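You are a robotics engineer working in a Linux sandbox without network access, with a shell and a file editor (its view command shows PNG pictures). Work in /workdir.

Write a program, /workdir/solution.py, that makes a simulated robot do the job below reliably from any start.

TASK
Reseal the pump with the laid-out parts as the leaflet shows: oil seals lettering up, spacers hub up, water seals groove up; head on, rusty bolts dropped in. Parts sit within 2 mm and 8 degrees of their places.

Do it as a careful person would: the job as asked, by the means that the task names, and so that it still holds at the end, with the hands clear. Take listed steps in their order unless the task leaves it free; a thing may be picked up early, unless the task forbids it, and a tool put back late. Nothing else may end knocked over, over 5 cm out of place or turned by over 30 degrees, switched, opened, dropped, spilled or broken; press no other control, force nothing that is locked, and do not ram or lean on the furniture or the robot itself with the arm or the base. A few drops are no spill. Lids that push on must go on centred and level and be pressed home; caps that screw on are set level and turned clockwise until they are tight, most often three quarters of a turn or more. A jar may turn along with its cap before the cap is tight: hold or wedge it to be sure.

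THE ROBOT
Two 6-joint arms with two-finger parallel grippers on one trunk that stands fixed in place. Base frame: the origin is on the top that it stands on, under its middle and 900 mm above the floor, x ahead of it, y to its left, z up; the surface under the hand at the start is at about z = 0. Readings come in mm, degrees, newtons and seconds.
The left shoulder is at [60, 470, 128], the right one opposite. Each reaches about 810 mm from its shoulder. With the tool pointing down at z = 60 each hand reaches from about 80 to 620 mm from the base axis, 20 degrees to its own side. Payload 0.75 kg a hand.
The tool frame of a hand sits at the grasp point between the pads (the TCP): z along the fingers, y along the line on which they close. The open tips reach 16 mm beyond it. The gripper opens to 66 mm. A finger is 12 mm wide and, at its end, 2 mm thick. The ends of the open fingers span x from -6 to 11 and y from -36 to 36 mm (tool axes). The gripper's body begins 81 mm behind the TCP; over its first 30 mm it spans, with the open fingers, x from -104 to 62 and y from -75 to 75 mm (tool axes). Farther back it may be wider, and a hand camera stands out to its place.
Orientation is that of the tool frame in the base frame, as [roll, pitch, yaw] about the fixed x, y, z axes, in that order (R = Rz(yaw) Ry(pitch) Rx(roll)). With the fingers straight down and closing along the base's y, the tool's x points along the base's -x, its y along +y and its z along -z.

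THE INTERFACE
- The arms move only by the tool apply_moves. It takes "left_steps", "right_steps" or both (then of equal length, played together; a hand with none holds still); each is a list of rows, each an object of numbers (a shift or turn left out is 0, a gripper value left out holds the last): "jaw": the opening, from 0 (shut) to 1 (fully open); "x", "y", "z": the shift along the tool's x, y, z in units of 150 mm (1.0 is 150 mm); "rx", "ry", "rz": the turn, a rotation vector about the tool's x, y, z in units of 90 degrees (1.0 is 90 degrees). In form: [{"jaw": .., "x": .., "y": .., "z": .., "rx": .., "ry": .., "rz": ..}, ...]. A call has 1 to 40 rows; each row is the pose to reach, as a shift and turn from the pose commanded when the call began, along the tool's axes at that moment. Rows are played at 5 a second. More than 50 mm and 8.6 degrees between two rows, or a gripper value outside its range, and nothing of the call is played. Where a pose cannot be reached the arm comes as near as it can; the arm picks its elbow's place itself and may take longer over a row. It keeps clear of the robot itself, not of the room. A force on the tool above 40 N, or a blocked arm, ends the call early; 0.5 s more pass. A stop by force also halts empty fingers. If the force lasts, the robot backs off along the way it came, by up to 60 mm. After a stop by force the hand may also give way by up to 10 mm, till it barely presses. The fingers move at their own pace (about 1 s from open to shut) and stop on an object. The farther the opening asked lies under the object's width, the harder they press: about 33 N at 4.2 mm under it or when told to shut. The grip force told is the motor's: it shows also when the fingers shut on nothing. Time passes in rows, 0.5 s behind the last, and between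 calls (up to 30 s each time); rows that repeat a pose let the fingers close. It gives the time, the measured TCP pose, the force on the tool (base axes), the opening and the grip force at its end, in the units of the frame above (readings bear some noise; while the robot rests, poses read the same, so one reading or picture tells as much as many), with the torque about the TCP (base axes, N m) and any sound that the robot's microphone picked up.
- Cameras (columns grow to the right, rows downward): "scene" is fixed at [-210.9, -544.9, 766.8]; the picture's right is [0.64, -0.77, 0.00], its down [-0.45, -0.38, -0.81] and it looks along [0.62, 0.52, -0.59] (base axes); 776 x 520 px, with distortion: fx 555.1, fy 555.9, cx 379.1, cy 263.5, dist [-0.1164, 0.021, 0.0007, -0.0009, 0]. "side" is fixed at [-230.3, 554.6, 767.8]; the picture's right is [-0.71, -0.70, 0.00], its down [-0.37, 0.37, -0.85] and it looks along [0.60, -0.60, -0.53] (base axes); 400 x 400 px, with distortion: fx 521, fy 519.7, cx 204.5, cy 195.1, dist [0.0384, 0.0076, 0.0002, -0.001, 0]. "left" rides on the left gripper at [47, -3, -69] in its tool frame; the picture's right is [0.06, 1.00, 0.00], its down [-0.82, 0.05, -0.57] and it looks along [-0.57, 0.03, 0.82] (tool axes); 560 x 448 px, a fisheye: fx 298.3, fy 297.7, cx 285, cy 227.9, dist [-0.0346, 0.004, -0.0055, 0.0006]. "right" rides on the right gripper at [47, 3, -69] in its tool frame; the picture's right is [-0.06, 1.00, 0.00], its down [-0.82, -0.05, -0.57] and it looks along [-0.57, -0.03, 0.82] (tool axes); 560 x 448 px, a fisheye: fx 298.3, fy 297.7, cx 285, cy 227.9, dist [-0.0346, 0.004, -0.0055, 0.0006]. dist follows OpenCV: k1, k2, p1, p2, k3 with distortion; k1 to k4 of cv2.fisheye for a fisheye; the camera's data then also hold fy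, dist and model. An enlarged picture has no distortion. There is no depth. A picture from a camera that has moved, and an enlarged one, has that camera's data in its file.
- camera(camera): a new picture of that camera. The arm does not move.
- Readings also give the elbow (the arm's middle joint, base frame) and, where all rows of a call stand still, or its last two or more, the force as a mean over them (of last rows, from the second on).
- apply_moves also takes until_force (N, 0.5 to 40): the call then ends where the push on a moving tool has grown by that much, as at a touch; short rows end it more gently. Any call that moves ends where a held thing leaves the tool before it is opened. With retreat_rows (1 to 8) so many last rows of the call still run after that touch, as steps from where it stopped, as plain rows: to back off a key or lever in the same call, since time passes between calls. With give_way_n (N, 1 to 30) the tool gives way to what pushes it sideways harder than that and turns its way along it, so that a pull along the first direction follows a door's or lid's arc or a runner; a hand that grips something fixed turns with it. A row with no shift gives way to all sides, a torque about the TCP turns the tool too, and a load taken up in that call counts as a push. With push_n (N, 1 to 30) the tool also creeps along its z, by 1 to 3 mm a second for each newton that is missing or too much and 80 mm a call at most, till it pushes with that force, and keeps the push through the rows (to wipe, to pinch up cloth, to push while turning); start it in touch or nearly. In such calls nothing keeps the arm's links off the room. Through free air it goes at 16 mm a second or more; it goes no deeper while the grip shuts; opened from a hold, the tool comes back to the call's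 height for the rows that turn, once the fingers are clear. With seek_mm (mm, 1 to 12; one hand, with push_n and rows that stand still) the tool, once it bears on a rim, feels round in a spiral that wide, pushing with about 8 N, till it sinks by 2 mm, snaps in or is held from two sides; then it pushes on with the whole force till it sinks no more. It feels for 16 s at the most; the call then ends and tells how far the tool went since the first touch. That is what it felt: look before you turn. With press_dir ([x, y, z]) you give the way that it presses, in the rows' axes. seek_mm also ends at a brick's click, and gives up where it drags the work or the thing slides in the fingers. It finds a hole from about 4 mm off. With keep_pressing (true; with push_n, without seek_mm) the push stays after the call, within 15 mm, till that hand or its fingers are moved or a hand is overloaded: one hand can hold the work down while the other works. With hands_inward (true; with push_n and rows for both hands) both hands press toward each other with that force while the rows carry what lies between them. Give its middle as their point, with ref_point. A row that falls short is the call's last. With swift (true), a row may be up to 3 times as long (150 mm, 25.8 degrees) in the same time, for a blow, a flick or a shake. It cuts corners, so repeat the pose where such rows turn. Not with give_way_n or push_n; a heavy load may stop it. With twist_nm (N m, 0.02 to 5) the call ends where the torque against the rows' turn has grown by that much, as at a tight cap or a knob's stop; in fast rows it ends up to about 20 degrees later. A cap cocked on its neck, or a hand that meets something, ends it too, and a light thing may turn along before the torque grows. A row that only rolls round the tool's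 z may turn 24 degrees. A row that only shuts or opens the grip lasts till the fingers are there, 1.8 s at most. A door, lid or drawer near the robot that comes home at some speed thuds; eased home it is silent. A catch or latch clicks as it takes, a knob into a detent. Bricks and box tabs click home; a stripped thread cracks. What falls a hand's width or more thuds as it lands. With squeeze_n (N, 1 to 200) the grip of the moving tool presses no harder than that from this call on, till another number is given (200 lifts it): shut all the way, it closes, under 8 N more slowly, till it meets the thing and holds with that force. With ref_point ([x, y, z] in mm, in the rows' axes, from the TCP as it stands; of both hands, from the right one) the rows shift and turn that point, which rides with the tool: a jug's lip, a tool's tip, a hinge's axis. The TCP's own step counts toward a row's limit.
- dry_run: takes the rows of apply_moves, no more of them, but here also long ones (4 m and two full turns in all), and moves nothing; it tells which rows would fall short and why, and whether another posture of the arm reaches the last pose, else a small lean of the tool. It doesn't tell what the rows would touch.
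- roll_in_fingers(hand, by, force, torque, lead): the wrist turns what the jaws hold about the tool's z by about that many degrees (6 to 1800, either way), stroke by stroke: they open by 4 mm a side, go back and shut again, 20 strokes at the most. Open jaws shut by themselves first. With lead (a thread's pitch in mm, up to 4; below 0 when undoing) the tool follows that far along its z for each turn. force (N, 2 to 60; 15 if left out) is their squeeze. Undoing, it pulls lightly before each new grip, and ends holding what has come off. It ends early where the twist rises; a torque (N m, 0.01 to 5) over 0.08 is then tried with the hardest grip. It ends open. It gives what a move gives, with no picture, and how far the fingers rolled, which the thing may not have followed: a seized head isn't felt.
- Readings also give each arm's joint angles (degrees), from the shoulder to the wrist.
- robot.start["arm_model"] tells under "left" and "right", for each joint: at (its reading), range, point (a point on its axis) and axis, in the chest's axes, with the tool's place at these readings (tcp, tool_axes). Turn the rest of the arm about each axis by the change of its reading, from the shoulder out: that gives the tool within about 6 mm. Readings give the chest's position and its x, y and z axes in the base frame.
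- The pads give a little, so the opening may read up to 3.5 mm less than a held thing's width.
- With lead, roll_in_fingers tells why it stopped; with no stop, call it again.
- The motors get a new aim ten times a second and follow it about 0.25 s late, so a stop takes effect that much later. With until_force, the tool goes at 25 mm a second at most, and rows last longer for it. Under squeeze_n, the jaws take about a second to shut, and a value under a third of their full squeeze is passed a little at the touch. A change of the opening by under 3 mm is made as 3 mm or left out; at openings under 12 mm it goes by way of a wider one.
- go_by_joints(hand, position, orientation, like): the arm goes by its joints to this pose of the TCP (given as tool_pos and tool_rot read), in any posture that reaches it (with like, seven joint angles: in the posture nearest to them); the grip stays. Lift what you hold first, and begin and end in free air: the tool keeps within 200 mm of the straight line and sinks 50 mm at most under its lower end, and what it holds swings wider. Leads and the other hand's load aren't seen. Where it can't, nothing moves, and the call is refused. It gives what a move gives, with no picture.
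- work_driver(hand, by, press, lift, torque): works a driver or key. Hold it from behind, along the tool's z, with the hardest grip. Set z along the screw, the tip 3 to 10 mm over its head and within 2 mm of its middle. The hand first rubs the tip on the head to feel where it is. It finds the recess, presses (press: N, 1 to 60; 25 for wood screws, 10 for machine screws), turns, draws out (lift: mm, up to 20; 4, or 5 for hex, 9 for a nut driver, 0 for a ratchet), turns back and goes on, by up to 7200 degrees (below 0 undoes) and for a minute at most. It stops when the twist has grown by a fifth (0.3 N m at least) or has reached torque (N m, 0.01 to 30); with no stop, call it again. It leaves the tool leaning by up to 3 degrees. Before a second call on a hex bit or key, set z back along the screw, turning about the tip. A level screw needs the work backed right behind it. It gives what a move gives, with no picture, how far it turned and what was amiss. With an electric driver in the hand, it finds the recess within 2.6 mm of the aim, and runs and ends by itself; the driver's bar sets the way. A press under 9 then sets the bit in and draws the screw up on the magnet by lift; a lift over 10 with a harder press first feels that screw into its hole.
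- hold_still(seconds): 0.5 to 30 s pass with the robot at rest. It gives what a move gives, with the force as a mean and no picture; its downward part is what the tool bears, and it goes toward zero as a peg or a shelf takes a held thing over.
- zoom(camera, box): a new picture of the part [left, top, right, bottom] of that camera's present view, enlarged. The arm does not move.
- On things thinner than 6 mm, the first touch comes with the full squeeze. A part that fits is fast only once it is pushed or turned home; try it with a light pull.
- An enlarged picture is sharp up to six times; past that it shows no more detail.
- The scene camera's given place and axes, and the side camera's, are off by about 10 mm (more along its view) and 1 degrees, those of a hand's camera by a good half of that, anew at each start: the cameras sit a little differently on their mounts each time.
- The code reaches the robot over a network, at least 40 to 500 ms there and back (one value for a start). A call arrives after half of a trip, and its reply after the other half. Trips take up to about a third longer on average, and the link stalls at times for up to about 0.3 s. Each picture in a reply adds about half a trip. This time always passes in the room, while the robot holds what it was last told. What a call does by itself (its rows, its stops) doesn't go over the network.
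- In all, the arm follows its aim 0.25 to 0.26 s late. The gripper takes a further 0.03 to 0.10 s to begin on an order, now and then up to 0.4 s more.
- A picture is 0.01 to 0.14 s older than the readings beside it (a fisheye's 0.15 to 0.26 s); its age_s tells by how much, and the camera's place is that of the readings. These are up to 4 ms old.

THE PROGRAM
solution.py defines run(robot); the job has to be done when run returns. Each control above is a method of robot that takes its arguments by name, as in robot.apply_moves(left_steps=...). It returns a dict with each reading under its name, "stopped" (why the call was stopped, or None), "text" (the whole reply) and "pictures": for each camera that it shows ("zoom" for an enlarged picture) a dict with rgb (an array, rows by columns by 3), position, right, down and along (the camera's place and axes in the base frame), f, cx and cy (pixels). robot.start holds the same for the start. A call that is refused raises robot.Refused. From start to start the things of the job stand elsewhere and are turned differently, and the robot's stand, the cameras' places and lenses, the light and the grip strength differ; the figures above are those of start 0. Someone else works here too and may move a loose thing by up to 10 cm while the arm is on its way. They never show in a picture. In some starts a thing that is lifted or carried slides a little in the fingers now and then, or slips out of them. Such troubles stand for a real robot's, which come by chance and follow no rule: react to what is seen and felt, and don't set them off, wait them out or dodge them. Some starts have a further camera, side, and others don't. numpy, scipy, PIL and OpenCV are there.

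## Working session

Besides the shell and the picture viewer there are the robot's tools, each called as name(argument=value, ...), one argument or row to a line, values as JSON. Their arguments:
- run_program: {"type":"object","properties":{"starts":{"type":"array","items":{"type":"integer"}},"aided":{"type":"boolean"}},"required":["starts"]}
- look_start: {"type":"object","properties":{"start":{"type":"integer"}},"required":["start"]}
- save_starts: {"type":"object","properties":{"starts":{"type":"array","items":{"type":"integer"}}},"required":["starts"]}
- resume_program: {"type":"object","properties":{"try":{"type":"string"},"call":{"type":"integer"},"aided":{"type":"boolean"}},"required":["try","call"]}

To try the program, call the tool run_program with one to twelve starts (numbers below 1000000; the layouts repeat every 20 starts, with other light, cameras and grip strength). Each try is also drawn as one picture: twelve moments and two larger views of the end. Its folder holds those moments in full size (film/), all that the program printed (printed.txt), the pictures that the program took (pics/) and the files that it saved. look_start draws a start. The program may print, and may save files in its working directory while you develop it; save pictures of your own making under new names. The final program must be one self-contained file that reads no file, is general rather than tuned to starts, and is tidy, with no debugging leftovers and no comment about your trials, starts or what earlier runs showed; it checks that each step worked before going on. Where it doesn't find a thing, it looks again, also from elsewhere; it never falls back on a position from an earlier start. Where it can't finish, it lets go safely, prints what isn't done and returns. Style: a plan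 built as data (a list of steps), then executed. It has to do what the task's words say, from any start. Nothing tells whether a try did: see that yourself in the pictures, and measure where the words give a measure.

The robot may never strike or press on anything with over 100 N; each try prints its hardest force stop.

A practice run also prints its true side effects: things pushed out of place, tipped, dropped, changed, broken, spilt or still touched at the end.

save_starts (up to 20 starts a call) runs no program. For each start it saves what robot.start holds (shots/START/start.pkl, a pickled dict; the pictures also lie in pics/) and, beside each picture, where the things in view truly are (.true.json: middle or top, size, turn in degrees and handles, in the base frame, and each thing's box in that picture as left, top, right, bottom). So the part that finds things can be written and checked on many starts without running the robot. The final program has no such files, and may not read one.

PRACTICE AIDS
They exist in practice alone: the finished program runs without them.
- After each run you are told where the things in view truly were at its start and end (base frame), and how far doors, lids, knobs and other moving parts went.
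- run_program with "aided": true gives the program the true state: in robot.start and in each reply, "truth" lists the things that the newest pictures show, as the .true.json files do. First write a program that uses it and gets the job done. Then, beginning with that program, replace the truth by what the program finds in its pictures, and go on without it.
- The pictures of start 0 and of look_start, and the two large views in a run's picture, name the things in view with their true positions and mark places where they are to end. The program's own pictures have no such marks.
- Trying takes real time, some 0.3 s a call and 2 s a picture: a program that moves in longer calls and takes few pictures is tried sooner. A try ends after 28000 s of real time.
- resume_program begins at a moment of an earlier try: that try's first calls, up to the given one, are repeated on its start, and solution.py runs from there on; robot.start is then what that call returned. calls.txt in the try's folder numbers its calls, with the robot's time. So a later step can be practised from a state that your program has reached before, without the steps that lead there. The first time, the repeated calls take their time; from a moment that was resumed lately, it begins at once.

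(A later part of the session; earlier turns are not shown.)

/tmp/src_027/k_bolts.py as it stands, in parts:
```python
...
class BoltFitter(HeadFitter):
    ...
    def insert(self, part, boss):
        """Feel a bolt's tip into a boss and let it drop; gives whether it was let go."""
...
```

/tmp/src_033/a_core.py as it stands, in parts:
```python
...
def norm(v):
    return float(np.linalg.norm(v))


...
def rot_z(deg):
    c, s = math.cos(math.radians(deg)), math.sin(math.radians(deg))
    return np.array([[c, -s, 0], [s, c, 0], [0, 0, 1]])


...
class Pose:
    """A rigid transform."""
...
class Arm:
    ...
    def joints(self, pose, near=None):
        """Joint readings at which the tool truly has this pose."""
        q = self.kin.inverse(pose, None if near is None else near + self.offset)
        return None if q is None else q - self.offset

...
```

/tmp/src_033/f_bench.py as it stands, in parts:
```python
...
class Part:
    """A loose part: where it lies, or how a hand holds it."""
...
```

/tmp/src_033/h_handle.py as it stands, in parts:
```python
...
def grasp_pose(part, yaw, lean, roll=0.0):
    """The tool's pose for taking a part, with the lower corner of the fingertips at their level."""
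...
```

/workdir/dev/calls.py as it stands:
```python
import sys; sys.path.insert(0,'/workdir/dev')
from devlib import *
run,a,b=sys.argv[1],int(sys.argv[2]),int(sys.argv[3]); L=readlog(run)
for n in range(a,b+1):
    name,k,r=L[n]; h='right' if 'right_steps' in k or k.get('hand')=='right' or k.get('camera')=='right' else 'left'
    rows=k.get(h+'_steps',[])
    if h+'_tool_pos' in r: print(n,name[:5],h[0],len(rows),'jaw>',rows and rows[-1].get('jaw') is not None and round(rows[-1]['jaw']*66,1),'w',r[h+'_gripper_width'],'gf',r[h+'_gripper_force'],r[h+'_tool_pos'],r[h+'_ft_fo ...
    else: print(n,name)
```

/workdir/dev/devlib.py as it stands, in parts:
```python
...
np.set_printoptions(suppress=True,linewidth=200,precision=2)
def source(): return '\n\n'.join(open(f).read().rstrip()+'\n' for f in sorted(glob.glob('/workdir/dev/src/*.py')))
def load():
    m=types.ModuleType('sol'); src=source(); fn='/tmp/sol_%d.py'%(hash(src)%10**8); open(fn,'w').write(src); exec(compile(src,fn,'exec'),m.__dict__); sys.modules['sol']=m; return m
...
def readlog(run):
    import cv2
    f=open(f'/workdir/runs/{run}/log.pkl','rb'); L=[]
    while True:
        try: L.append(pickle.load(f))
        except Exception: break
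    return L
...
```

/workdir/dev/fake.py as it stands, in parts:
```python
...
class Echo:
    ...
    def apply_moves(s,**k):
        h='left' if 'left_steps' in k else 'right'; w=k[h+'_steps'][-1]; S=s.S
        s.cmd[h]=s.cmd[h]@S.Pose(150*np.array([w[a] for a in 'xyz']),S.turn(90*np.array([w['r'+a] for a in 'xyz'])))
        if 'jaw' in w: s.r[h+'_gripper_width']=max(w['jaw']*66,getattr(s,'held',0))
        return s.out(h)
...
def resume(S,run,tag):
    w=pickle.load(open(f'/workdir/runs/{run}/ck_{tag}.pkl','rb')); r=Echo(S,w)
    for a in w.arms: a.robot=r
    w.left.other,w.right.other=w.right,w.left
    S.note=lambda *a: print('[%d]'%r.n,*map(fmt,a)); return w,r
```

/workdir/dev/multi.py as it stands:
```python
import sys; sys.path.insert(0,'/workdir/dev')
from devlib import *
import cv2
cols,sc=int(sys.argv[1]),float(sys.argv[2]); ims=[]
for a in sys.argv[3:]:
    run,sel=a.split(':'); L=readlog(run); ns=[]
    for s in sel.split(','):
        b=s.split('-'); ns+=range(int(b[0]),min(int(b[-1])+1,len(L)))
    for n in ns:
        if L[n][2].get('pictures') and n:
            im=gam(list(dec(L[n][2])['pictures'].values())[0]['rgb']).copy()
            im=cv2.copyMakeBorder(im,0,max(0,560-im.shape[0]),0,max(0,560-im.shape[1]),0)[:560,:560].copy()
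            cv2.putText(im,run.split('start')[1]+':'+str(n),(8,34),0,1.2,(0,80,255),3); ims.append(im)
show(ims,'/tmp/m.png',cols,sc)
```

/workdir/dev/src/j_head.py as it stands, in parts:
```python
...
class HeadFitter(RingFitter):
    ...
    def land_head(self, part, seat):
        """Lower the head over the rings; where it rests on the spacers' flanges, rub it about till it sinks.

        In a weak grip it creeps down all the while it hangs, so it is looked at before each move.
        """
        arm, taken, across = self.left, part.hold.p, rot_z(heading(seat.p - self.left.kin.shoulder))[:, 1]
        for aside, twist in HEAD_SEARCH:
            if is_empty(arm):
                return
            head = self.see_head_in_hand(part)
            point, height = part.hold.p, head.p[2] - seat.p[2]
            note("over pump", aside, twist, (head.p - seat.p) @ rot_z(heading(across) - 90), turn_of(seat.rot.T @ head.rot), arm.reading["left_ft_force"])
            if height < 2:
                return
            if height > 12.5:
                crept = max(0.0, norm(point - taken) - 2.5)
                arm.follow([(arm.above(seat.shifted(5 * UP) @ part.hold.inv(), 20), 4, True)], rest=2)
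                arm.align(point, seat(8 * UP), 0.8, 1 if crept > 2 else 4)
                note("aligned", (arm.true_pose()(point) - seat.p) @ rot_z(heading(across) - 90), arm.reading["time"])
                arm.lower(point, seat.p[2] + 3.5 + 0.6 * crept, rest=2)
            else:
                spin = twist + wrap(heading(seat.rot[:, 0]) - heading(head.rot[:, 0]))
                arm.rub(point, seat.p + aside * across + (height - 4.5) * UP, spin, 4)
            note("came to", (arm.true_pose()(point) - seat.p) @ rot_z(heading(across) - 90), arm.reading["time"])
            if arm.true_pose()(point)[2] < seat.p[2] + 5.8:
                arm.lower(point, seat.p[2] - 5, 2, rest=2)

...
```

```bash
cd /workdir; grep -B8 -A6 'slipped out' runs/026_start1/out.txt | cut -c1-200; python dev/calls.py 026_start1 218 225; echo; awk -F'[][]' '$2>=335 && $2<=365' runs/033_start51/out.txt | cut -c1-200; python dev/calls.py 033_start51 344 358
```

```text
[209] hold clean spacer [ 8.91  0.62 19.07] [ 0.18  0.62 -2.03] 0.66 0.83 jaw 24.60
[211] put down [282.82 118.73  -0.93] [ 3.09  1.21 -0.47]
[213] fetch clean spacer [282.82 118.73  -0.93] [0.00 -120 0] [0.00 left -120 0]
[216] relocate clean spacer [281.91 115.8   -0.22] [-0.91 -2.93  0.71] 0.64 0.85
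[219] down [ 0.7  -1.52  1.05] -120 0
[220] grip 17.40 12.90
[222] hold clean spacer [ 3.54  0.36 20.85] [-0.49  0.36 -0.41] 0.05 0.77 jaw 17.40
[223] STOPPED stopped in row 8 (left hand): the held thing left the tool; the commanded pose is now the measured one
[224] RESULT lost it slipped out of the fingers
[268] spacers [[0.39 [309.   122.    -0.93]]]
[268] stock [[oil seal [394.89 173.96  85.31]] [oil seal [395.23 233.09  84.66]] [oil seal [394.99 203.89  85.33]] [clean spacer [395.52 203.56  90.58]] [scuffed spacer [394.63 173.55  90.18]] [head [
[268] fetch clean spacer [309.   122.    -0.93] [0.00 0 0] [0.00 left 0 0]
[270] relocate clean spacer [311.27 123.83   1.78] [2.27 1.83 2.71] 0.40 0.36
[270] RESULT lost the clean spacer is not where it lay
[314] spacers []
218 apply l 4 jaw> False w 27.3 gf 0.1 [283.7, 118.0, 29.5] [-0.2, -1.0, -1.6]  []
219 apply l 5 jaw> False w 27.3 gf 0.1 [282.8, 119.7, 19.7] [-1.3, 2.9, 3.0]  []
220 apply l 3 jaw> 0.0 w 17.4 gf 12.9 [282.8, 119.4, 19.7] [-0.1, -0.9, 0.5]  []
221 apply l 7 jaw> False w 17.4 gf 13.1 [283.4, 119.2, 40.2] [0.4, -1.1, -7.8]  []
222 zoom
223 apply l 12 jaw> False w 0.0 gf 25.7 [365.1, 183.5, 145.7] [-1.7, 2.0, -1.0] stopped in row 8 (left hand): the held thing left the tool;  ['heard: thud']
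224 go_by l 0 jaw> [] w 0.0 gf 25.8 [364.8, 183.9, 145.8] [-5.0, 4.8, -2.7]  []
225 apply l 3 jaw> 40.0 w 39.9 gf 0.0 [364.9, 183.6, 145.9] [1.9, -3.1, 1.2]  []

[340] rub [ 1.28 -1.13  5.07] 15.70
[341] rubbed [ 1.48 -0.37  3.94]
[344] RESULT water seal 0 [-0.12 -0.03 -0.8 ] tilt 0.72 -179 0.87
[344] === STEP water seal on plunger 2 t 838 real 1193 cpu 56
[346] pushed in 1 [-1.29  0.81 -0.51] [-9.30 7.60 13.40]
[349] relocate water seal [352.45 -22.84   2.02] [-0.12  0.33 -0.15] 0.93 0.92
[353] down [-0.26  0.31  0.24] left -30 -10 0
[356] hold water seal [ 2.84  0.18 15.06] [-0.12 -0.32 -0.19] 0.35 0.74 jaw 18.40
[358] hold water seal [ 2.93  0.19 14.97] [ 0.1   0.01 -0.09] 0.14 0.71 jaw 18.40
[358] plunger 1 [-0.19 -0.13 13.54] 0.95
[361] laid [-0.71  1.18  0.04] 18.50
[364] laid [-0.71  0.82 -0.26] 18.40
344 zoom
345 apply l 5 jaw> 0.0 w 0.0 gf 22.9 [391.1, 206.6, 127.1] [1.8, -0.6, 4.1]  []
346 apply l 14 jaw> False w 0.0 gf 23.1 [389.1, 207.2, 111.8] [-9.3, 7.6, 13.4]  []
347 apply l 3 jaw> False w 0.0 gf 22.8 [389.0, 206.8, 125.3] [-0.1, -0.1, -7.5]  []
348 apply l 20 jaw> 37.0 w 37.1 gf 0.1 [339.5, -18.1, 38.9] [1.0, -4.1, 4.0]  []
349 zoom
350 apply l 3 jaw> 30.0 w 30.1 gf 0.1 [357.3, -25.9, 28.9] [-7.2, 12.9, 0.2]  []
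351 apply l 4 jaw> False w 30.1 gf 0.0 [352.7, -25.8, 27.5] [-4.4, 7.1, 1.0]  []
352 apply l 4 jaw> False w 30.1 gf 0.2 [353.6, -26.7, 25.4] [4.0, -8.4, 1.6]  []
353 apply l 4 jaw> False w 30.1 gf 0.2 [352.7, -24.8, 17.3] [-1.5, 2.2, 3.1]  []
354 apply l 2 jaw> 19.7 w 18.4 gf 3.2 [352.4, -24.0, 15.1] [-2.6, 5.1, 3.9]  ['heard: thud']
355 apply l 5 jaw> False w 18.4 gf 3.4 [351.0, -23.8, 33.8] [0.8, -2.5, -7.6]  ['heard: thud']
356 zoom
357 apply l 19 jaw> False w 18.4 gf 2.7 [391.9, 192.7, 128.8] [1.5, -0.5, 4.4]  []
358 zoom
```

```bash
cd /workdir; python - <<'EOF'
import sys; sys.path.insert(0,'/workdir/dev')
from devlib import *
for run,n in (('033_start35',233),('033_start56',224),('026_start1',223)):
    L=readlog(run); name,k,r=L[n]
    print(run,r['text'][:600].replace('\n',' | '))
    print(' t before',L[n-2][2].get('time'),'after',r['time'])
    rows=k['left_steps']; prev=np.zeros(6)
    for w in rows[:16]:
        v=np.array([w[a]*150 for a in 'xyz']+[w['r'+a]*90 for a in 'xyz']); print('  ',v, '%.0f'%np.linalg.norm((v-prev)[:3])); prev=v
EOF
python dev/multi.py 3 0.6 033_start51:340-362
```

```text
033_start35 time: 472.7 | left_tool_pos: [353.6, 117.6, 148.0] | left_tool_rot: [-178.8, -7.8, 66.3] | left_ft_force: [-3.6, 4.5, -2.7] | left_wrist_torque: [-0.13, -0.27, -0.01] | left_gripper_width: 0.0 | left_gripper_force: 18.6 | left_joint angles: [52.9, 24.0, 0.0, 72.1, -6.2, 88.7, -60.3] | left_elbow: [166.8, 329.1, 378.0] | right_tool_pos: [270.7, -422.2, 240.2] | right_tool_rot: [-178.7, 0.4, -162.3] | right_ft_force: [3.3, 1.4, 2.2] | right_wrist_torque: [-0.05, 0.38, 0.01] | right_gripper_width: 22.7 | right_gripper_force: 0.0 | right_joint angles: [13.9, -27.4, 0.0, 113.9, -1.3, 93.0, -3.9] | right_elbow: [-22.9, -491.1, 422
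 t before 468.2 after 472.7
   [  0.49  -0.21 -26.41   0.46   0.05  -0.09] 26
   [  0.95  -0.2  -53.29   0.47   0.06  -0.17] 27
   [  1.45  -0.2  -80.22   0.48   0.07  -0.25] 27
   [  1.84  -0.03 -90.8    2.2    0.32  -0.3 ] 11
   [  29.74   -5.83 -103.64    1.3     1.04   -5.49] 31
   [  54.11  -11.88 -103.99    1.71    1.69  -10.21] 25
   [  77.91  -19.29 -104.27    2.12    2.35  -14.92] 25
   [ 101.06  -28.02 -104.49    2.53    3.01  -19.61] 25
   [ 123.48  -38.03 -104.64    2.94    3.67  -24.28] 25
   [ 145.08  -49.26 -104.71    3.36    4.34  -28.94] 24
   [ 165.81  -61.66 -104.7     3.77    5.02  -33.58] 24
   [ 185.59  -75.16 -104.61    4.19    5.7   -38.21] 24
   [ 204.35  -89.69 -104.44    4.61    6.38  -42.82] 24
   [ 222.04 -105.19 -104.17    5.04    7.07  -47.41] 24
   [ 238.61 -121.57 -103.82    5.47    7.77  -51.98] 23
   [ 254.   -138.77 -103.36    5.9     8.48  -56.53] 23
033_start56 time: 463.6 | left_tool_pos: [166.0, -54.7, 142.9] | left_tool_rot: [178.7, 0.4, 21.3] | left_ft_force: [-1.6, 7.3, -3.7] | left_wrist_torque: [-0.25, -0.02, -0.01] | left_gripper_width: 0.0 | left_gripper_force: 17.1 | left_joint angles: [78.5, 37.8, 0.0, 49.5, 0.1, 91.3, -80.3] | left_elbow: [106.1, 243.9, 327.9] | right_tool_pos: [263.0, -417.7, 242.1] | right_tool_rot: [177.4, -0.7, -168.1] | right_ft_force: [0.3, 0.6, 1.8] | right_wrist_torque: [-0.07, 0.16, -0.03] | right_gripper_width: 22.8 | right_gripper_force: 0.1 | right_joint angles: [11.9, -27.9, 0.0, 113.9, 2.6, 94.7, 0.2] | right_elbow: [-26.1, -488.0, 420.9] | 
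 t before 461.2 after 463.6
   [ -0.28   0.89 -25.52   0.24   0.03   0.14] 26
   [ -0.6    1.97 -51.86   0.26   0.02   0.21] 26
   [ -0.93   3.03 -78.24   0.27   0.     0.26] 26
   [ -1.14   3.61 -88.46   1.97   0.25   0.31] 10
   [  23.59    1.11 -100.93    1.14    1.02   -4.83] 28
   [  45.62   -1.73 -101.21    1.59    1.8    -9.58] 22
   [  67.35   -5.55 -101.56    2.04    2.59  -14.33] 22
   [  88.73  -10.34 -101.99    2.47    3.38  -19.07] 22
   [ 109.72  -16.08 -102.48    2.89    4.18  -23.8 ] 22
   [ 130.28  -22.73 -103.03    3.3     4.99  -28.53] 22
   [ 150.36  -30.27 -103.64    3.7     5.81  -33.25] 21
   [ 169.93  -38.68 -104.32    4.1     6.63  -37.96] 21
   [ 188.94  -47.92 -105.04    4.49    7.46  -42.67] 21
   [ 207.35  -57.97 -105.81    4.87    8.31  -47.36] 21
   [ 225.13  -68.78 -106.63    5.25    9.17  -52.05] 21
   [ 242.25  -80.32 -107.49    5.62   10.04  -56.73] 21
026_start1 time: 471.0 | left_tool_pos: [365.1, 183.5, 145.7] | left_tool_rot: [177.8, -13.0, 75.8] | left_ft_force: [-1.7, 2.0, -1.0] | left_wrist_torque: [-0.01, 0.03, 0.0] | left_gripper_width: 0.0 | left_gripper_force: 25.7 | left_joint angles: [48.9, 16.4, 0.0, 85.0, -12.0, 84.5, -53.8] | left_elbow: [153.0, 362.9, 398.9] | right_tool_pos: [269.8, -412.6, 239.6] | right_tool_rot: [177.8, 1.0, -162.5] | right_ft_force: [0.1, 0.3, 1.0] | right_wrist_torque: [-0.09, 0.09, 0.0] | right_gripper_width: 34.5 | right_gripper_force: 0.2 | right_joint angles: [13.1, -27.4, 0.0, 114.1, 2.3, 92.5, -4.3] | right_elbow: [-23.0, -489.0, 422.2] | l
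 t before 467.9 after 471.0
   [  3.13   1.56 -34.83  -0.09   0.01  -0.29] 35
   [  7.36   3.02 -69.22  -0.15   0.3   -0.82] 35
   [  11.95    4.67 -103.67   -0.26    0.69   -1.37] 35
   [ 31.99  12.4  -91.41   1.63   2.91  -5.81] 25
   [ 52.56  18.81 -89.54   2.25   4.56 -10.08] 22
   [ 73.45  24.19 -87.82   2.86   6.23 -14.37] 22
   [ 94.61  28.52 -86.25   3.48   7.91 -18.69] 22
   [115.97  31.79 -84.85   4.11   9.6  -23.02] 22
   [137.48  34.   -83.6    4.74  11.32 -27.36] 22
   [159.08  35.12 -82.52   5.37  13.06 -31.72] 22
   [157.12  32.28 -70.68   5.76  13.13 -31.27] 12
   [157.12  32.28 -70.68   5.76  13.13 -31.27] 0
```

View /tmp/m.png

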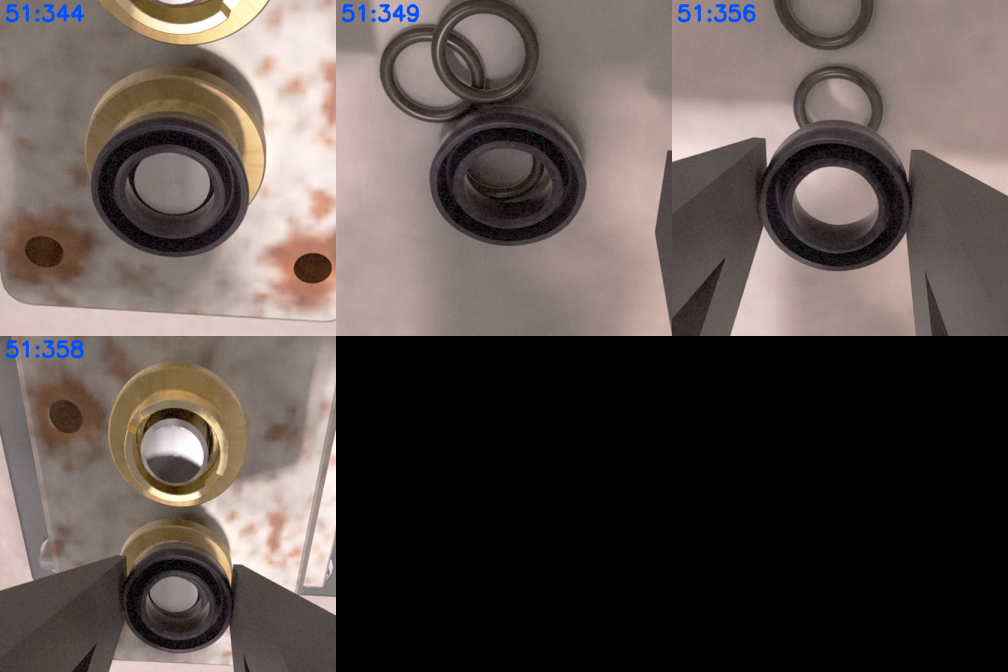

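```bash
cd /workdir; python - <<'EOF'
import re,glob,numpy as np,collections
D=collections.defaultdict(list)
for f in sorted(glob.glob('runs/0[23]*/out.txt')):
    L=open(f).read().split('\n')
    for a,b in zip(L,L[1:]):
        m=re.match(r'\[(\d+)\] hold (.*?) \[(.*?)\] \[(.*?)\] (\S+) (\S+) jaw (\S+)',a)
        if m and (b.split()[1:2]==['plunger'] or b.split()[1:2]==['boss']):
            d=np.array(m[4].split(),float); D[m[2].split()[-1] if 'spacer' in m[2] else m[2]].append((np.linalg.norm(d),d,float(m[5]),float(m[6]),f[5:-8],m[1]))
for k,v in D.items():
    v.sort(key=lambda x:-x[0]); print(k,len(v),np.percentile([x[0] for x in v],[50,90,99]).round(2))
    for x in v[:7]: print('   ',x)
EOF
```

```text
oil seal 225 [0.35 0.78 2.12]
    (np.float64(2.4459762877019067), array([-0.06, -0.16,  2.44]), 0.52, 0.7, '031_start55', '74')
    (np.float64(2.2058558429779587), array([ 0.93, -0.03, -2.  ]), 4.4, 0.8, '027_start26', '72')
    (np.float64(2.15093003140502), array([-0.9 ,  0.23,  1.94]), 0.45, 0.67, '029_start38', '154')
    (np.float64(2.033273223155216), array([-0.23, -0.03,  2.02]), 0.07, 0.82, '033_start50', '95')
    (np.float64(1.9748417658131499), array([ 1.1 ,  0.02, -1.64]), 4.95, 0.54, '029_start28', '206')
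    (np.float64(1.955326059765992), array([-0.89, -0.06,  1.74]), 1.45, 0.7, '030_start43', '77')
    (np.float64(1.842688253612097), array([-0.21, -0.05,  1.83]), 0.67, 0.74, '029_start53', '72')
spacer 213 [0.2  0.44 1.98]
    (np.float64(2.8903460000491292), array([-0.02, -0.04,  2.89]), 0.27, 0.79, '031_start50', '274')
    (np.float64(2.1236525139485507), array([ 0.23, -0.07,  2.11]), 1.08, 0.73, '030_start35', '355')
    (np.float64(1.9920090361240834), array([ 0.26, -0.14,  1.97]), 0.76, 0.77, '031_start49', '234')
    (np.float64(1.9059380892358493), array([ 0.34,  0.41, -1.83]), 3.8, 0.74, '026_start4', '155')
    (np.float64(1.542757271899893), array([0.09, 0.02, 1.54]), 0.55, 0.77, '029_start53', '214')
    (np.float64(1.370547335920945), array([ 0.72,  1.  , -0.6 ]), 2.78, 0.56, '026_start16', '342')
    (np.float64(0.8075890043827987), array([ 0.01, -0.11,  0.8 ]), 0.75, 0.79, '029_start34', '238')
water seal 192 [0.24 0.84 3.08]
    (np.float64(3.3316962646675945), array([ 1.81,  0.2 , -2.79]), 0.6, 0.56, '029_start35', '577')
    (np.float64(3.114883625434504), array([ 1.7 , -0.02, -2.61]), 2.69, 0.6, '029_start28', '888')
    (np.float64(3.0716933440693586), array([ 1.46, -0.26, -2.69]), 2.88, 0.58, '030_start46', '659')
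    (np.float64(2.4936118382779626), array([ 1.54,  0.07, -1.96]), 2.95, 0.67, '033_start56', '638')
    (np.float64(2.487046441062169), array([ 1.18,  0.29, -2.17]), 5.21, 0.52, '029_start28', '788')
    (np.float64(2.124923528035774), array([-1.08,  0.  ,  1.83]), 1.97, 0.69, '031_start51', '292')
    (np.float64(1.981741658239035), array([-0.91, -0.04,  1.76]), 1.77, 0.83, '033_start35', '418')
bolt 299 [0.39 0.9  1.77]
    (np.float64(2.3430749027719964), array([-2. , -0.7, -1. ]), 2.15, 0.61, '033_start28', '580')
    (np.float64(2.082354436689393), array([-1.55,  0.04, -1.39]), 2.08, 0.69, '030_start47', '636')
    (np.float64(1.7880436236289092), array([1.61, 0.11, 0.77]), 3.32, 0.66, '028_start24', '233')
    (np.float64(1.7696327302578916), array([1.4 , 0.96, 0.5 ]), 3.07, 0.44, '029_start32', '665')
    (np.float64(1.7204941150727602), array([-1.34, -0.91, -0.58]), 8.31, 0.44, '029_start32', '653')
    (np.float64(1.6959363195591985), array([-1.57,  0.12, -0.63]), 1.93, 0.67, '028_start24', '154')
    (np.float64(1.6173435009298427), array([-1.05, -0.38, -1.17]), 1.14, 0.56, '030_start30', '477')
```

```bash
cd /workdir; ls runs/033_start51 | head -20; python - <<'EOF'
import re,glob,numpy as np
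for f in sorted(glob.glob('runs/02[7-9]*/out.txt')+glob.glob('runs/03*/out.txt')):
    st=[]
    for l in open(f):
        if ' stock [' in l:
            st.append([(m[0],np.array(m[1].split(),float)) for m in re.findall(r'\[([a-z ]+) \[([-\d. ]+)\]\]',l)])
    for a,b in zip(st,st[1:]):
        new=[(k,p) for k,p in b if p[2]<40 and not any(np.hypot(*(p-q)[:2])<8 for _,q in a)]
        for k,p in new[:3]:
            old=[q for kk,q in a if kk==k and q[2]<40 and not any(np.hypot(*(r-q)[:2])<8 for _,r in b)]
            print(f[5:-8],k,p[:2].round(),'r %.0f'%np.hypot(*p[:2]),'from',[q[:2].round().tolist() for q in old if np.hypot(*(p-q)[:2])<115])
EOF
```

```text
cal.pkl
calls.txt
ck_b.pkl
ck_h.pkl
ck_w.pkl
film
film.png
log.pkl
out.txt
pics
printed.txt
solution.py
src.py
027_start21 clean spacer [634.  85.] r 640 from []
027_start21 oil seal [633. 184.] r 659 from []
027_start21 clean spacer [635.  88.] r 641 from []
027_start22 oil seal [158. -90.] r 182 from [[225.0, -145.0]]
027_start24 oil seal [544. -93.] r 552 from []
027_start24 bolt [490. 243.] r 547 from []
027_start26 scuffed spacer [421.  79.] r 428 from [[413.0, 21.0]]
027_start27 head [394. 162.] r 427 from []
027_start27 head [188. 214.] r 286 from []
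027_start27 scuffed spacer [207. 285.] r 352 from []
029_start28 scuffed spacer [636. 159.] r 656 from [[562.0, 190.0]]
029_start28 scuffed spacer [645. 150.] r 662 from [[636.0, 159.0]]
029_start29 oil seal [496. 133.] r 513 from [[463.0, 71.0]]
029_start29 head [200.  98.] r 223 from []
029_start29 bolt [199.  -1.] r 199 from [[214.0, 13.0]]
029_start29 head [196. 106.] r 224 from [[200.0, 98.0]]
029_start32 bolt [301. 479.] r 566 from []
029_start32 bolt [305. 469.] r 559 from [[301.0, 479.0]]
029_start37 oil seal [455. -13.] r 456 from [[387.0, -23.0]]
029_start38 oil seal [460.  16.] r 461 from [[457.0, 4.0]]
029_start39 clean spacer [262. -45.] r 266 from [[271.0, -54.0]]
029_start39 clean spacer [488.  -1.] r 488 from [[485.0, 12.0]]
029_start56 head [124. 262.] r 291 from []
030_start35 oil seal [436.  36.] r 438 from [[395.0, 9.0]]
030_start35 clean spacer [192. -58.] r 201 from [[288.0, -79.0]]
030_start38 clean spacer [ 304. -103.] r 321 from [[295.0, -117.0]]
030_start40 scuffed spacer [158.  13.] r 159 from []
030_start40 scuffed spacer [632. -13.] r 632 from []
030_start43 oil seal [245. 154.] r 289 from []
030_start43 clean spacer [167. -14.] r 168 from []
030_start44 oil seal [ 307. -217.] r 376 from [[301.0, -131.0]]
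030_start46 clean spacer [ 226. -134.] r 263 from [[221.0, -146.0]]
030_start46 clean spacer [ 230. -126.] r 262 from [[226.0, -134.0]]
030_start46 clean spacer [ 237. -110.] r 261 from [[230.0, -126.0]]
030_start47 clean spacer [ 249. -200.] r 319 from [[243.0, -210.0]]
031_start41 oil seal [184.  21.] r 185 from []
031_start41 head [432. 242.] r 496 from []
031_start50 head [284. 172.] r 333 from []
031_start52 oil seal [ 274. -236.] r 361 from [[264.0, -182.0]]
031_start54 head [546. 174.] r 574 from [[540.0, 182.0]]
031_start54 head [562. 162.] r 586 from [[552.0, 170.0]]
033_start23 clean spacer [149.  76.] r 167 from []
033_start28 oil seal [557.  12.] r 558 from [[553.0, 4.0]]
033_start28 water seal [153. -37.] r 157 from []
033_start35 clean spacer [356. 100.] r 370 from []
033_start35 clean spacer [347. 103.] r 362 from [[356.0, 100.0]]
033_start41 scuffed spacer [ 406. -340.] r 530 from [[463.0, -284.0]]
033_start48 oil seal [620.  70.] r 624 from [[557.0, 2.0]]
033_start48 clean spacer [584.  90.] r 591 from []
033_start50 oil seal [554.  -8.] r 554 from []
033_start51 oil seal [ 389. -219.] r 446 from [[453.0, -217.0]]
033_start56 oil seal [175. -82.] r 193 from [[218.0, -160.0]]
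033_start56 scuffed spacer [ 194. -138.] r 238 from []
```

```bash
cd /workdir; cat dev/src/d_map.py; cat > /tmp/reach.py <<'EOF'
import sys; sys.path.insert(0,'/workdir/dev')
from fake import *
S=load(); from sol import *
w,r=resume(S,'033_start28','w')
a=w.left; print(a.kin.upper,a.kin.fore,a.kin.hand,a.kin.crank,a.kin.range)
for d in (620,640,660,680,700,720,740,760):
    row=[]
    for lean in (0,-10,-20,-30,-40,-45,-50):
        p=Part('oil seal',Pose(a.kin.shoulder*[1,1,0]+d*rot_z(-35)[:,0],LEVEL)); q=a.joints(grasp_pose(p,-35,lean))
        row.append('   -  ' if q is None else '%3.0f/%3.0f'%(q[ELBOW],q[WRIST]))
    print(d,*row)
EOF
python /tmp/reach.py
```

```text
# ---------------------------------------------------------------- the map of the bench

def peaks(score, least, apart):
    """Indices of the local maxima of a score, the best first."""
    tops = np.argwhere((score == ndimage.maximum_filter(score, 5)) & (score > least))
    kept = []
    for top in tops[np.argsort(-score[tuple(tops.T)])][:400]:
        if all(norm(top - other) > apart for other in kept):
            kept.append(top)
    return kept


def shifted_image(image, offset):
    """The image's values at each pixel plus an offset (row, column)."""
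    move = np.float32([[1, 0, -offset[1]], [0, 1, -offset[0]]])
    return cv2.warpAffine(image, move, image.shape[::-1], borderMode=cv2.BORDER_REPLICATE)


def round_about(image, radius, rank):
    """Of 16 values on a circle round each pixel, the one of this rank."""
    values = np.array([shifted_image(image, radius * spoke) for spoke in spokes(16)])
    return np.partition(values, rank, axis=0)[rank]


def box_kernel(half_length, half_width, yaw, reach):
    x, y = np.mgrid[-reach:reach + 1, -reach:reach + 1]
    along, across = (np.dstack([x, y]) @ rot_z(yaw)[:2, :2]).transpose(2, 0, 1)
    return np.float32(np.clip(half_length + 0.5 - np.abs(along), 0, 1) * np.clip(half_width + 0.5 - np.abs(across), 0, 1))


class Map:
    """The bench top from above, a pixel a millimetre, as the median of hand-camera pictures."""

    LOW, HIGH = vec(70, -400), vec(680, 480)

    def __init__(self, pictures, z=3.0, low=LOW, high=HIGH):
        self.low = np.floor(low)
        x, y = np.mgrid[self.low[0]:high[0], self.low[1]:high[1]]
        grid = np.dstack([x, y, np.full_like(x, z)])
        layers = np.full((len(pictures),) + x.shape + (3,), np.inf, np.float16)
        self.views = np.zeros(x.shape, int)
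        for layer, picture in zip(layers, pictures):
            uv, sight = picture.project(grid), grid - picture.camera.p
            seen = (picture.shows(uv) & (unit(sight)[..., 2] < -0.6)
                    & (picture.sample(picture.arm.open_view, uv) > 0))
            if seen.sum() > 500:
                values = np.log(picture.sample(picture.rgb, uv)[seen] + 8.0)
                layer[seen] = values - np.median(values, 0)
                self.views += seen
        layers.sort(0)
        middle = [np.take_along_axis(layers, k[None, ..., None], 0)[0].astype(np.float32)
                  for k in (np.maximum(self.views - 1, 0) // 2, self.views // 2)]
        self.colour = np.nan_to_num(np.mean(middle, 0), posinf=0)
        self.dark = -self.colour.mean(2)
        self.yellow = cv2.GaussianBlur(self.colour[..., 1] - self.colour[..., 2], (0, 0), 1)

    def place(self, index):
        return np.r_[self.low + index, 0]

    def rings(self, image, wall, outside, least):
        score = round_about(image, wall, 3) - round_about(image, outside, 9)
        return [(self.place(i), score[tuple(i)]) for i in peaks(score, least, 14)]

    def seals(self):
        """Places and scores of what may be seals, the likeliest first."""
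        return self.rings(cv2.GaussianBlur(self.dark, (0, 0), 0.8), 8.2, 13.5, 0.3)

    def spacers(self):
        return self.rings(self.yellow, 10.0, 17.0, 0.08)

    def bolts(self):
        """Middles, scores and headings of short, dark, rusty bars."""
        dark = cv2.GaussianBlur(self.dark, (0, 0), 1.0)
        rust = cv2.GaussianBlur(self.colour[..., 0] - self.colour[..., 2], (0, 0), 1.0)
        best, way = np.zeros_like(dark), np.zeros_like(dark)
        for yaw in range(0, 180, 6):
            along, across = rot_z(yaw).T[:2]
            ridge = dark - np.maximum(shifted_image(dark, 8 * across), shifted_image(dark, -8 * across))
            line = np.sort([shifted_image(ridge, s * along) for s in np.linspace(-16, 16, 9)], 0)[:6].mean(0)
            beyond = np.maximum(*(np.minimum(shifted_image(ridge, 25 * s), shifted_image(ridge, 31 * s))
                                  for s in (along, -along)))
            red = np.mean([shifted_image(rust, s * along) for s in np.linspace(-16, 16, 9)], 0)
            score = (line - 0.7 * np.maximum(beyond, 0)) * np.clip(red / 0.12, 0, 1)
            way[score > best] = yaw
            best = np.maximum(best, score)
        return [(self.place(i), best[tuple(i)], self.thick_end(i, way[tuple(i)])) for i in peaks(best, 0.25, 18)]

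    def thick_end(self, index, yaw):
        """Of a heading and its opposite, the one toward which a bar ends thicker."""
        def thickness(way):
            flanks = [index + rot_z(way)[:2, :2] @ spot for spot in product(range(12, 22), (-5, -4, 4, 5))]
            return ndimage.map_coordinates(self.dark, np.transpose(flanks), order=1).sum()

        return max(yaw, yaw + 180, key=thickness)

    def rectangle(self, image, length, width, yaws):
        """Middle, heading and score of the rectangle that stands out most from what is round it."""
        small, best = cv2.resize(image, None, fx=0.5, fy=0.5, interpolation=cv2.INTER_AREA), (None, 0, 0)
        reach = int(math.hypot(length, width) / 4) + 8
        for yaw in yaws:
            inner, outer = (box_kernel(length / 4 + k, width / 4 + k, yaw, reach) for k in (0, 5))
            score = cv2.filter2D(small, -1, inner / inner.sum() - (outer - inner) / (outer - inner).sum(),
                                 borderType=cv2.BORDER_CONSTANT)
            top = np.unravel_index(score.argmax(), score.shape)
            if score[top] > best[2]:
                best = (self.place(2 * np.array(top) + 0.5), yaw, float(score[top]))
        return best

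    def head(self):
        return self.rectangle(np.clip(self.yellow, 0, 0.3) / 0.3, 58, 132, range(-90, 90, 3))

    def pump(self):
        return self.rectangle(np.clip(self.dark - 0.25, 0, 0.4) / 0.4, 130, 190, range(-30, 31, 3))

    def taken(self):
        """Where something other than the bare top shows; stains have no sharp edges."""
        smooth, window = cv2.GaussianBlur(self.colour, (0, 0), 1.0), np.ones((5, 5))
        edges = (cv2.dilate(smooth, window) - cv2.erode(smooth, window)).max(2) > 0.3
        edges &= ndimage.minimum_filter(self.views, 9) > 0
        odd = (np.ptp(smooth, axis=2) > 0.25) | (self.dark > 0.8) | (self.dark < -0.38)
        solid = ndimage.binary_propagation(edges, mask=edges | odd) | (self.views == 0)
        solid = ndimage.binary_fill_holes(ndimage.binary_closing(solid, iterations=2, border_value=1))
        return ndimage.binary_opening(ndimage.binary_erosion(solid, border_value=1), border_value=1)
305.90173258744386 299.91960589459853 199.71362491088234 11.232717130912997 [[-175.  175.]
 [-104.   70.]
 [   2.  178.]
 [-175.  175.]
 [-105.  126.]
 [-175.  175.]]
620    -    35/ 79  57/ 57  72/ 38  84/ 21  88/ 12  92/  3
640    -      -    47/ 62  64/ 42  77/ 24  82/ 15  86/  6
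660    -      -    31/ 70  55/ 46  70/ 27  75/ 18  80/  9
680    -      -      -    44/ 52  61/ 31  68/ 22  73/ 13
700    -      -      -    25/ 61  51/ 36  59/ 26  65/ 17
720    -      -      -      -    38/ 43  49/ 31  56/ 21
740    -      -      -      -      -    34/ 39  45/ 27
760    -      -      -      -      -      -    27/ 36
```

```bash
cd /workdir; ls; ls dev dev/src; wc -l dev/src/*; cat dev/exp11.py; cat dev/sub.py
```

```text
dev
mont.py
pics
runs
shots
solution.py
start0
dev:
__pycache__
b_shank.py
b_stand.py
b_view.py
ba.py
boltlib.py
calls.py
devlib.py
exp1.py
exp10.py
exp11.py
exp12.py
exp2.py
exp3.py
exp3b.py
exp4.py
exp4b.py
exp5.py
exp6.py
exp7.py
exp8.py
exp9.py
fake.py
fitshape.py
fr.py
gauge.py
geo.py
holds.py
joints.py
kfit.py
kin.py
lag.py
lib0.py
mapdev.py
multi.py
old_edges.py
pics.py
src
src_025
src_026
sub.py
t_bolt.py
t_hop.py
t_insp.py
t_map.py
t_plan.py

dev/src:
a_core.py
b_edges.py
c_parts.py
d_map.py
e_see.py
f_bench.py
g_stock.py
h_handle.py
i_rings.py
j_head.py
k_bolts.py
z_plan.py
   678 dev/src/a_core.py
   183 dev/src/b_edges.py
   158 dev/src/c_parts.py
   123 dev/src/d_map.py
   213 dev/src/e_see.py
   112 dev/src/f_bench.py
   188 dev/src/g_stock.py
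   215 dev/src/h_handle.py
   176 dev/src/i_rings.py
   281 dev/src/j_head.py
   150 dev/src/k_bolts.py
    64 dev/src/z_plan.py
  2541 total
import sys; sys.path.insert(0,'/workdir/dev')
from devlib import *
import resource, traceback
S=load()
from sol import *
note=lambda *a: S.note(*a)
CAP=58*60
RESUME=None
def run(robot):
    t0=time.time(); r=begin(S,robot); done=[]; steps=PLAN; r.deadline=t0+CAP
    if RESUME:
        w=restore(S,r,*RESUME[:2]); steps=PLAN[RESUME[2]:]
        for k in ('spacer_tops','bosses','bolt_views'): w.__dict__.setdefault(k,{})
    else: w=S.Mechanic(r)
    open('src.py','w').write(source())
    try:
        for n,step in enumerate(steps):
            if time.time()-t0>CAP: note('TIME CAP'); break
            note('=== STEP',step.name,'t %.0f real %.0f cpu %.0f'%(w.left.reading['time'],time.time()-t0,time.process_time()))
            try: w.perform(step); done.append('.')
            except Exception as e:
                note('FAILED',repr(e)); done.append('X')
                if not isinstance(e,S.Failed): note(traceback.format_exc())
                if w.pump is None or step.kind in ('head',None) or done.count('X')>1: break
                w.active.load=0; w.active.grip(40); w.active.rise(25)
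                for p in w.parts: p.hold=None
            if n==0: savecal(w.arms,'cal.pkl')
            if PLAN.index(step) in (8,9,14): checkpoint(w,r,{8:'w',9:'h',14:'b'}[PLAN.index(step)])
        w.stand_clear()
    except TimeUp: note('TIME CAP'); done.append('T')
    except Exception: note(traceback.format_exc())
    print(''.join(done),'calls',r.n,'real %.0f cpu %.0f rss %d'%(time.time()-t0,time.process_time(),resource.getrusage(0).ru_maxrss/1024))
def sub(f,a,b):
    f='/workdir/dev/src/'+f.replace('.py','')+'.py'; s=open(f).read(); assert s.count(a)==1,(s.count(a),a); open(f,'w').write(s.replace(a,b))
def redef(f,name,text):
    """replace a def (function or method) by new text"""
    import re
    f='/workdir/dev/src/'+f.replace('.py','')+'.py'; L=open(f).read().split('\n')
    i=[k for k,l in enumerate(L) if re.match(r'\s*def %s\('%name,l)]; assert len(i)==1,(name,i); i=i[0]
    ind=len(L[i])-len(L[i].lstrip()); j=i+1
    while j<len(L) and (not L[j].strip() or len(L[j])-len(L[j].lstrip())>ind): j+=1
    while not L[j-1].strip(): j-=1
    open(f,'w').write('\n'.join(L[:i]+(text.strip('\n').split('\n') if text.strip() else [])+L[j+(not text.strip()):]))
```

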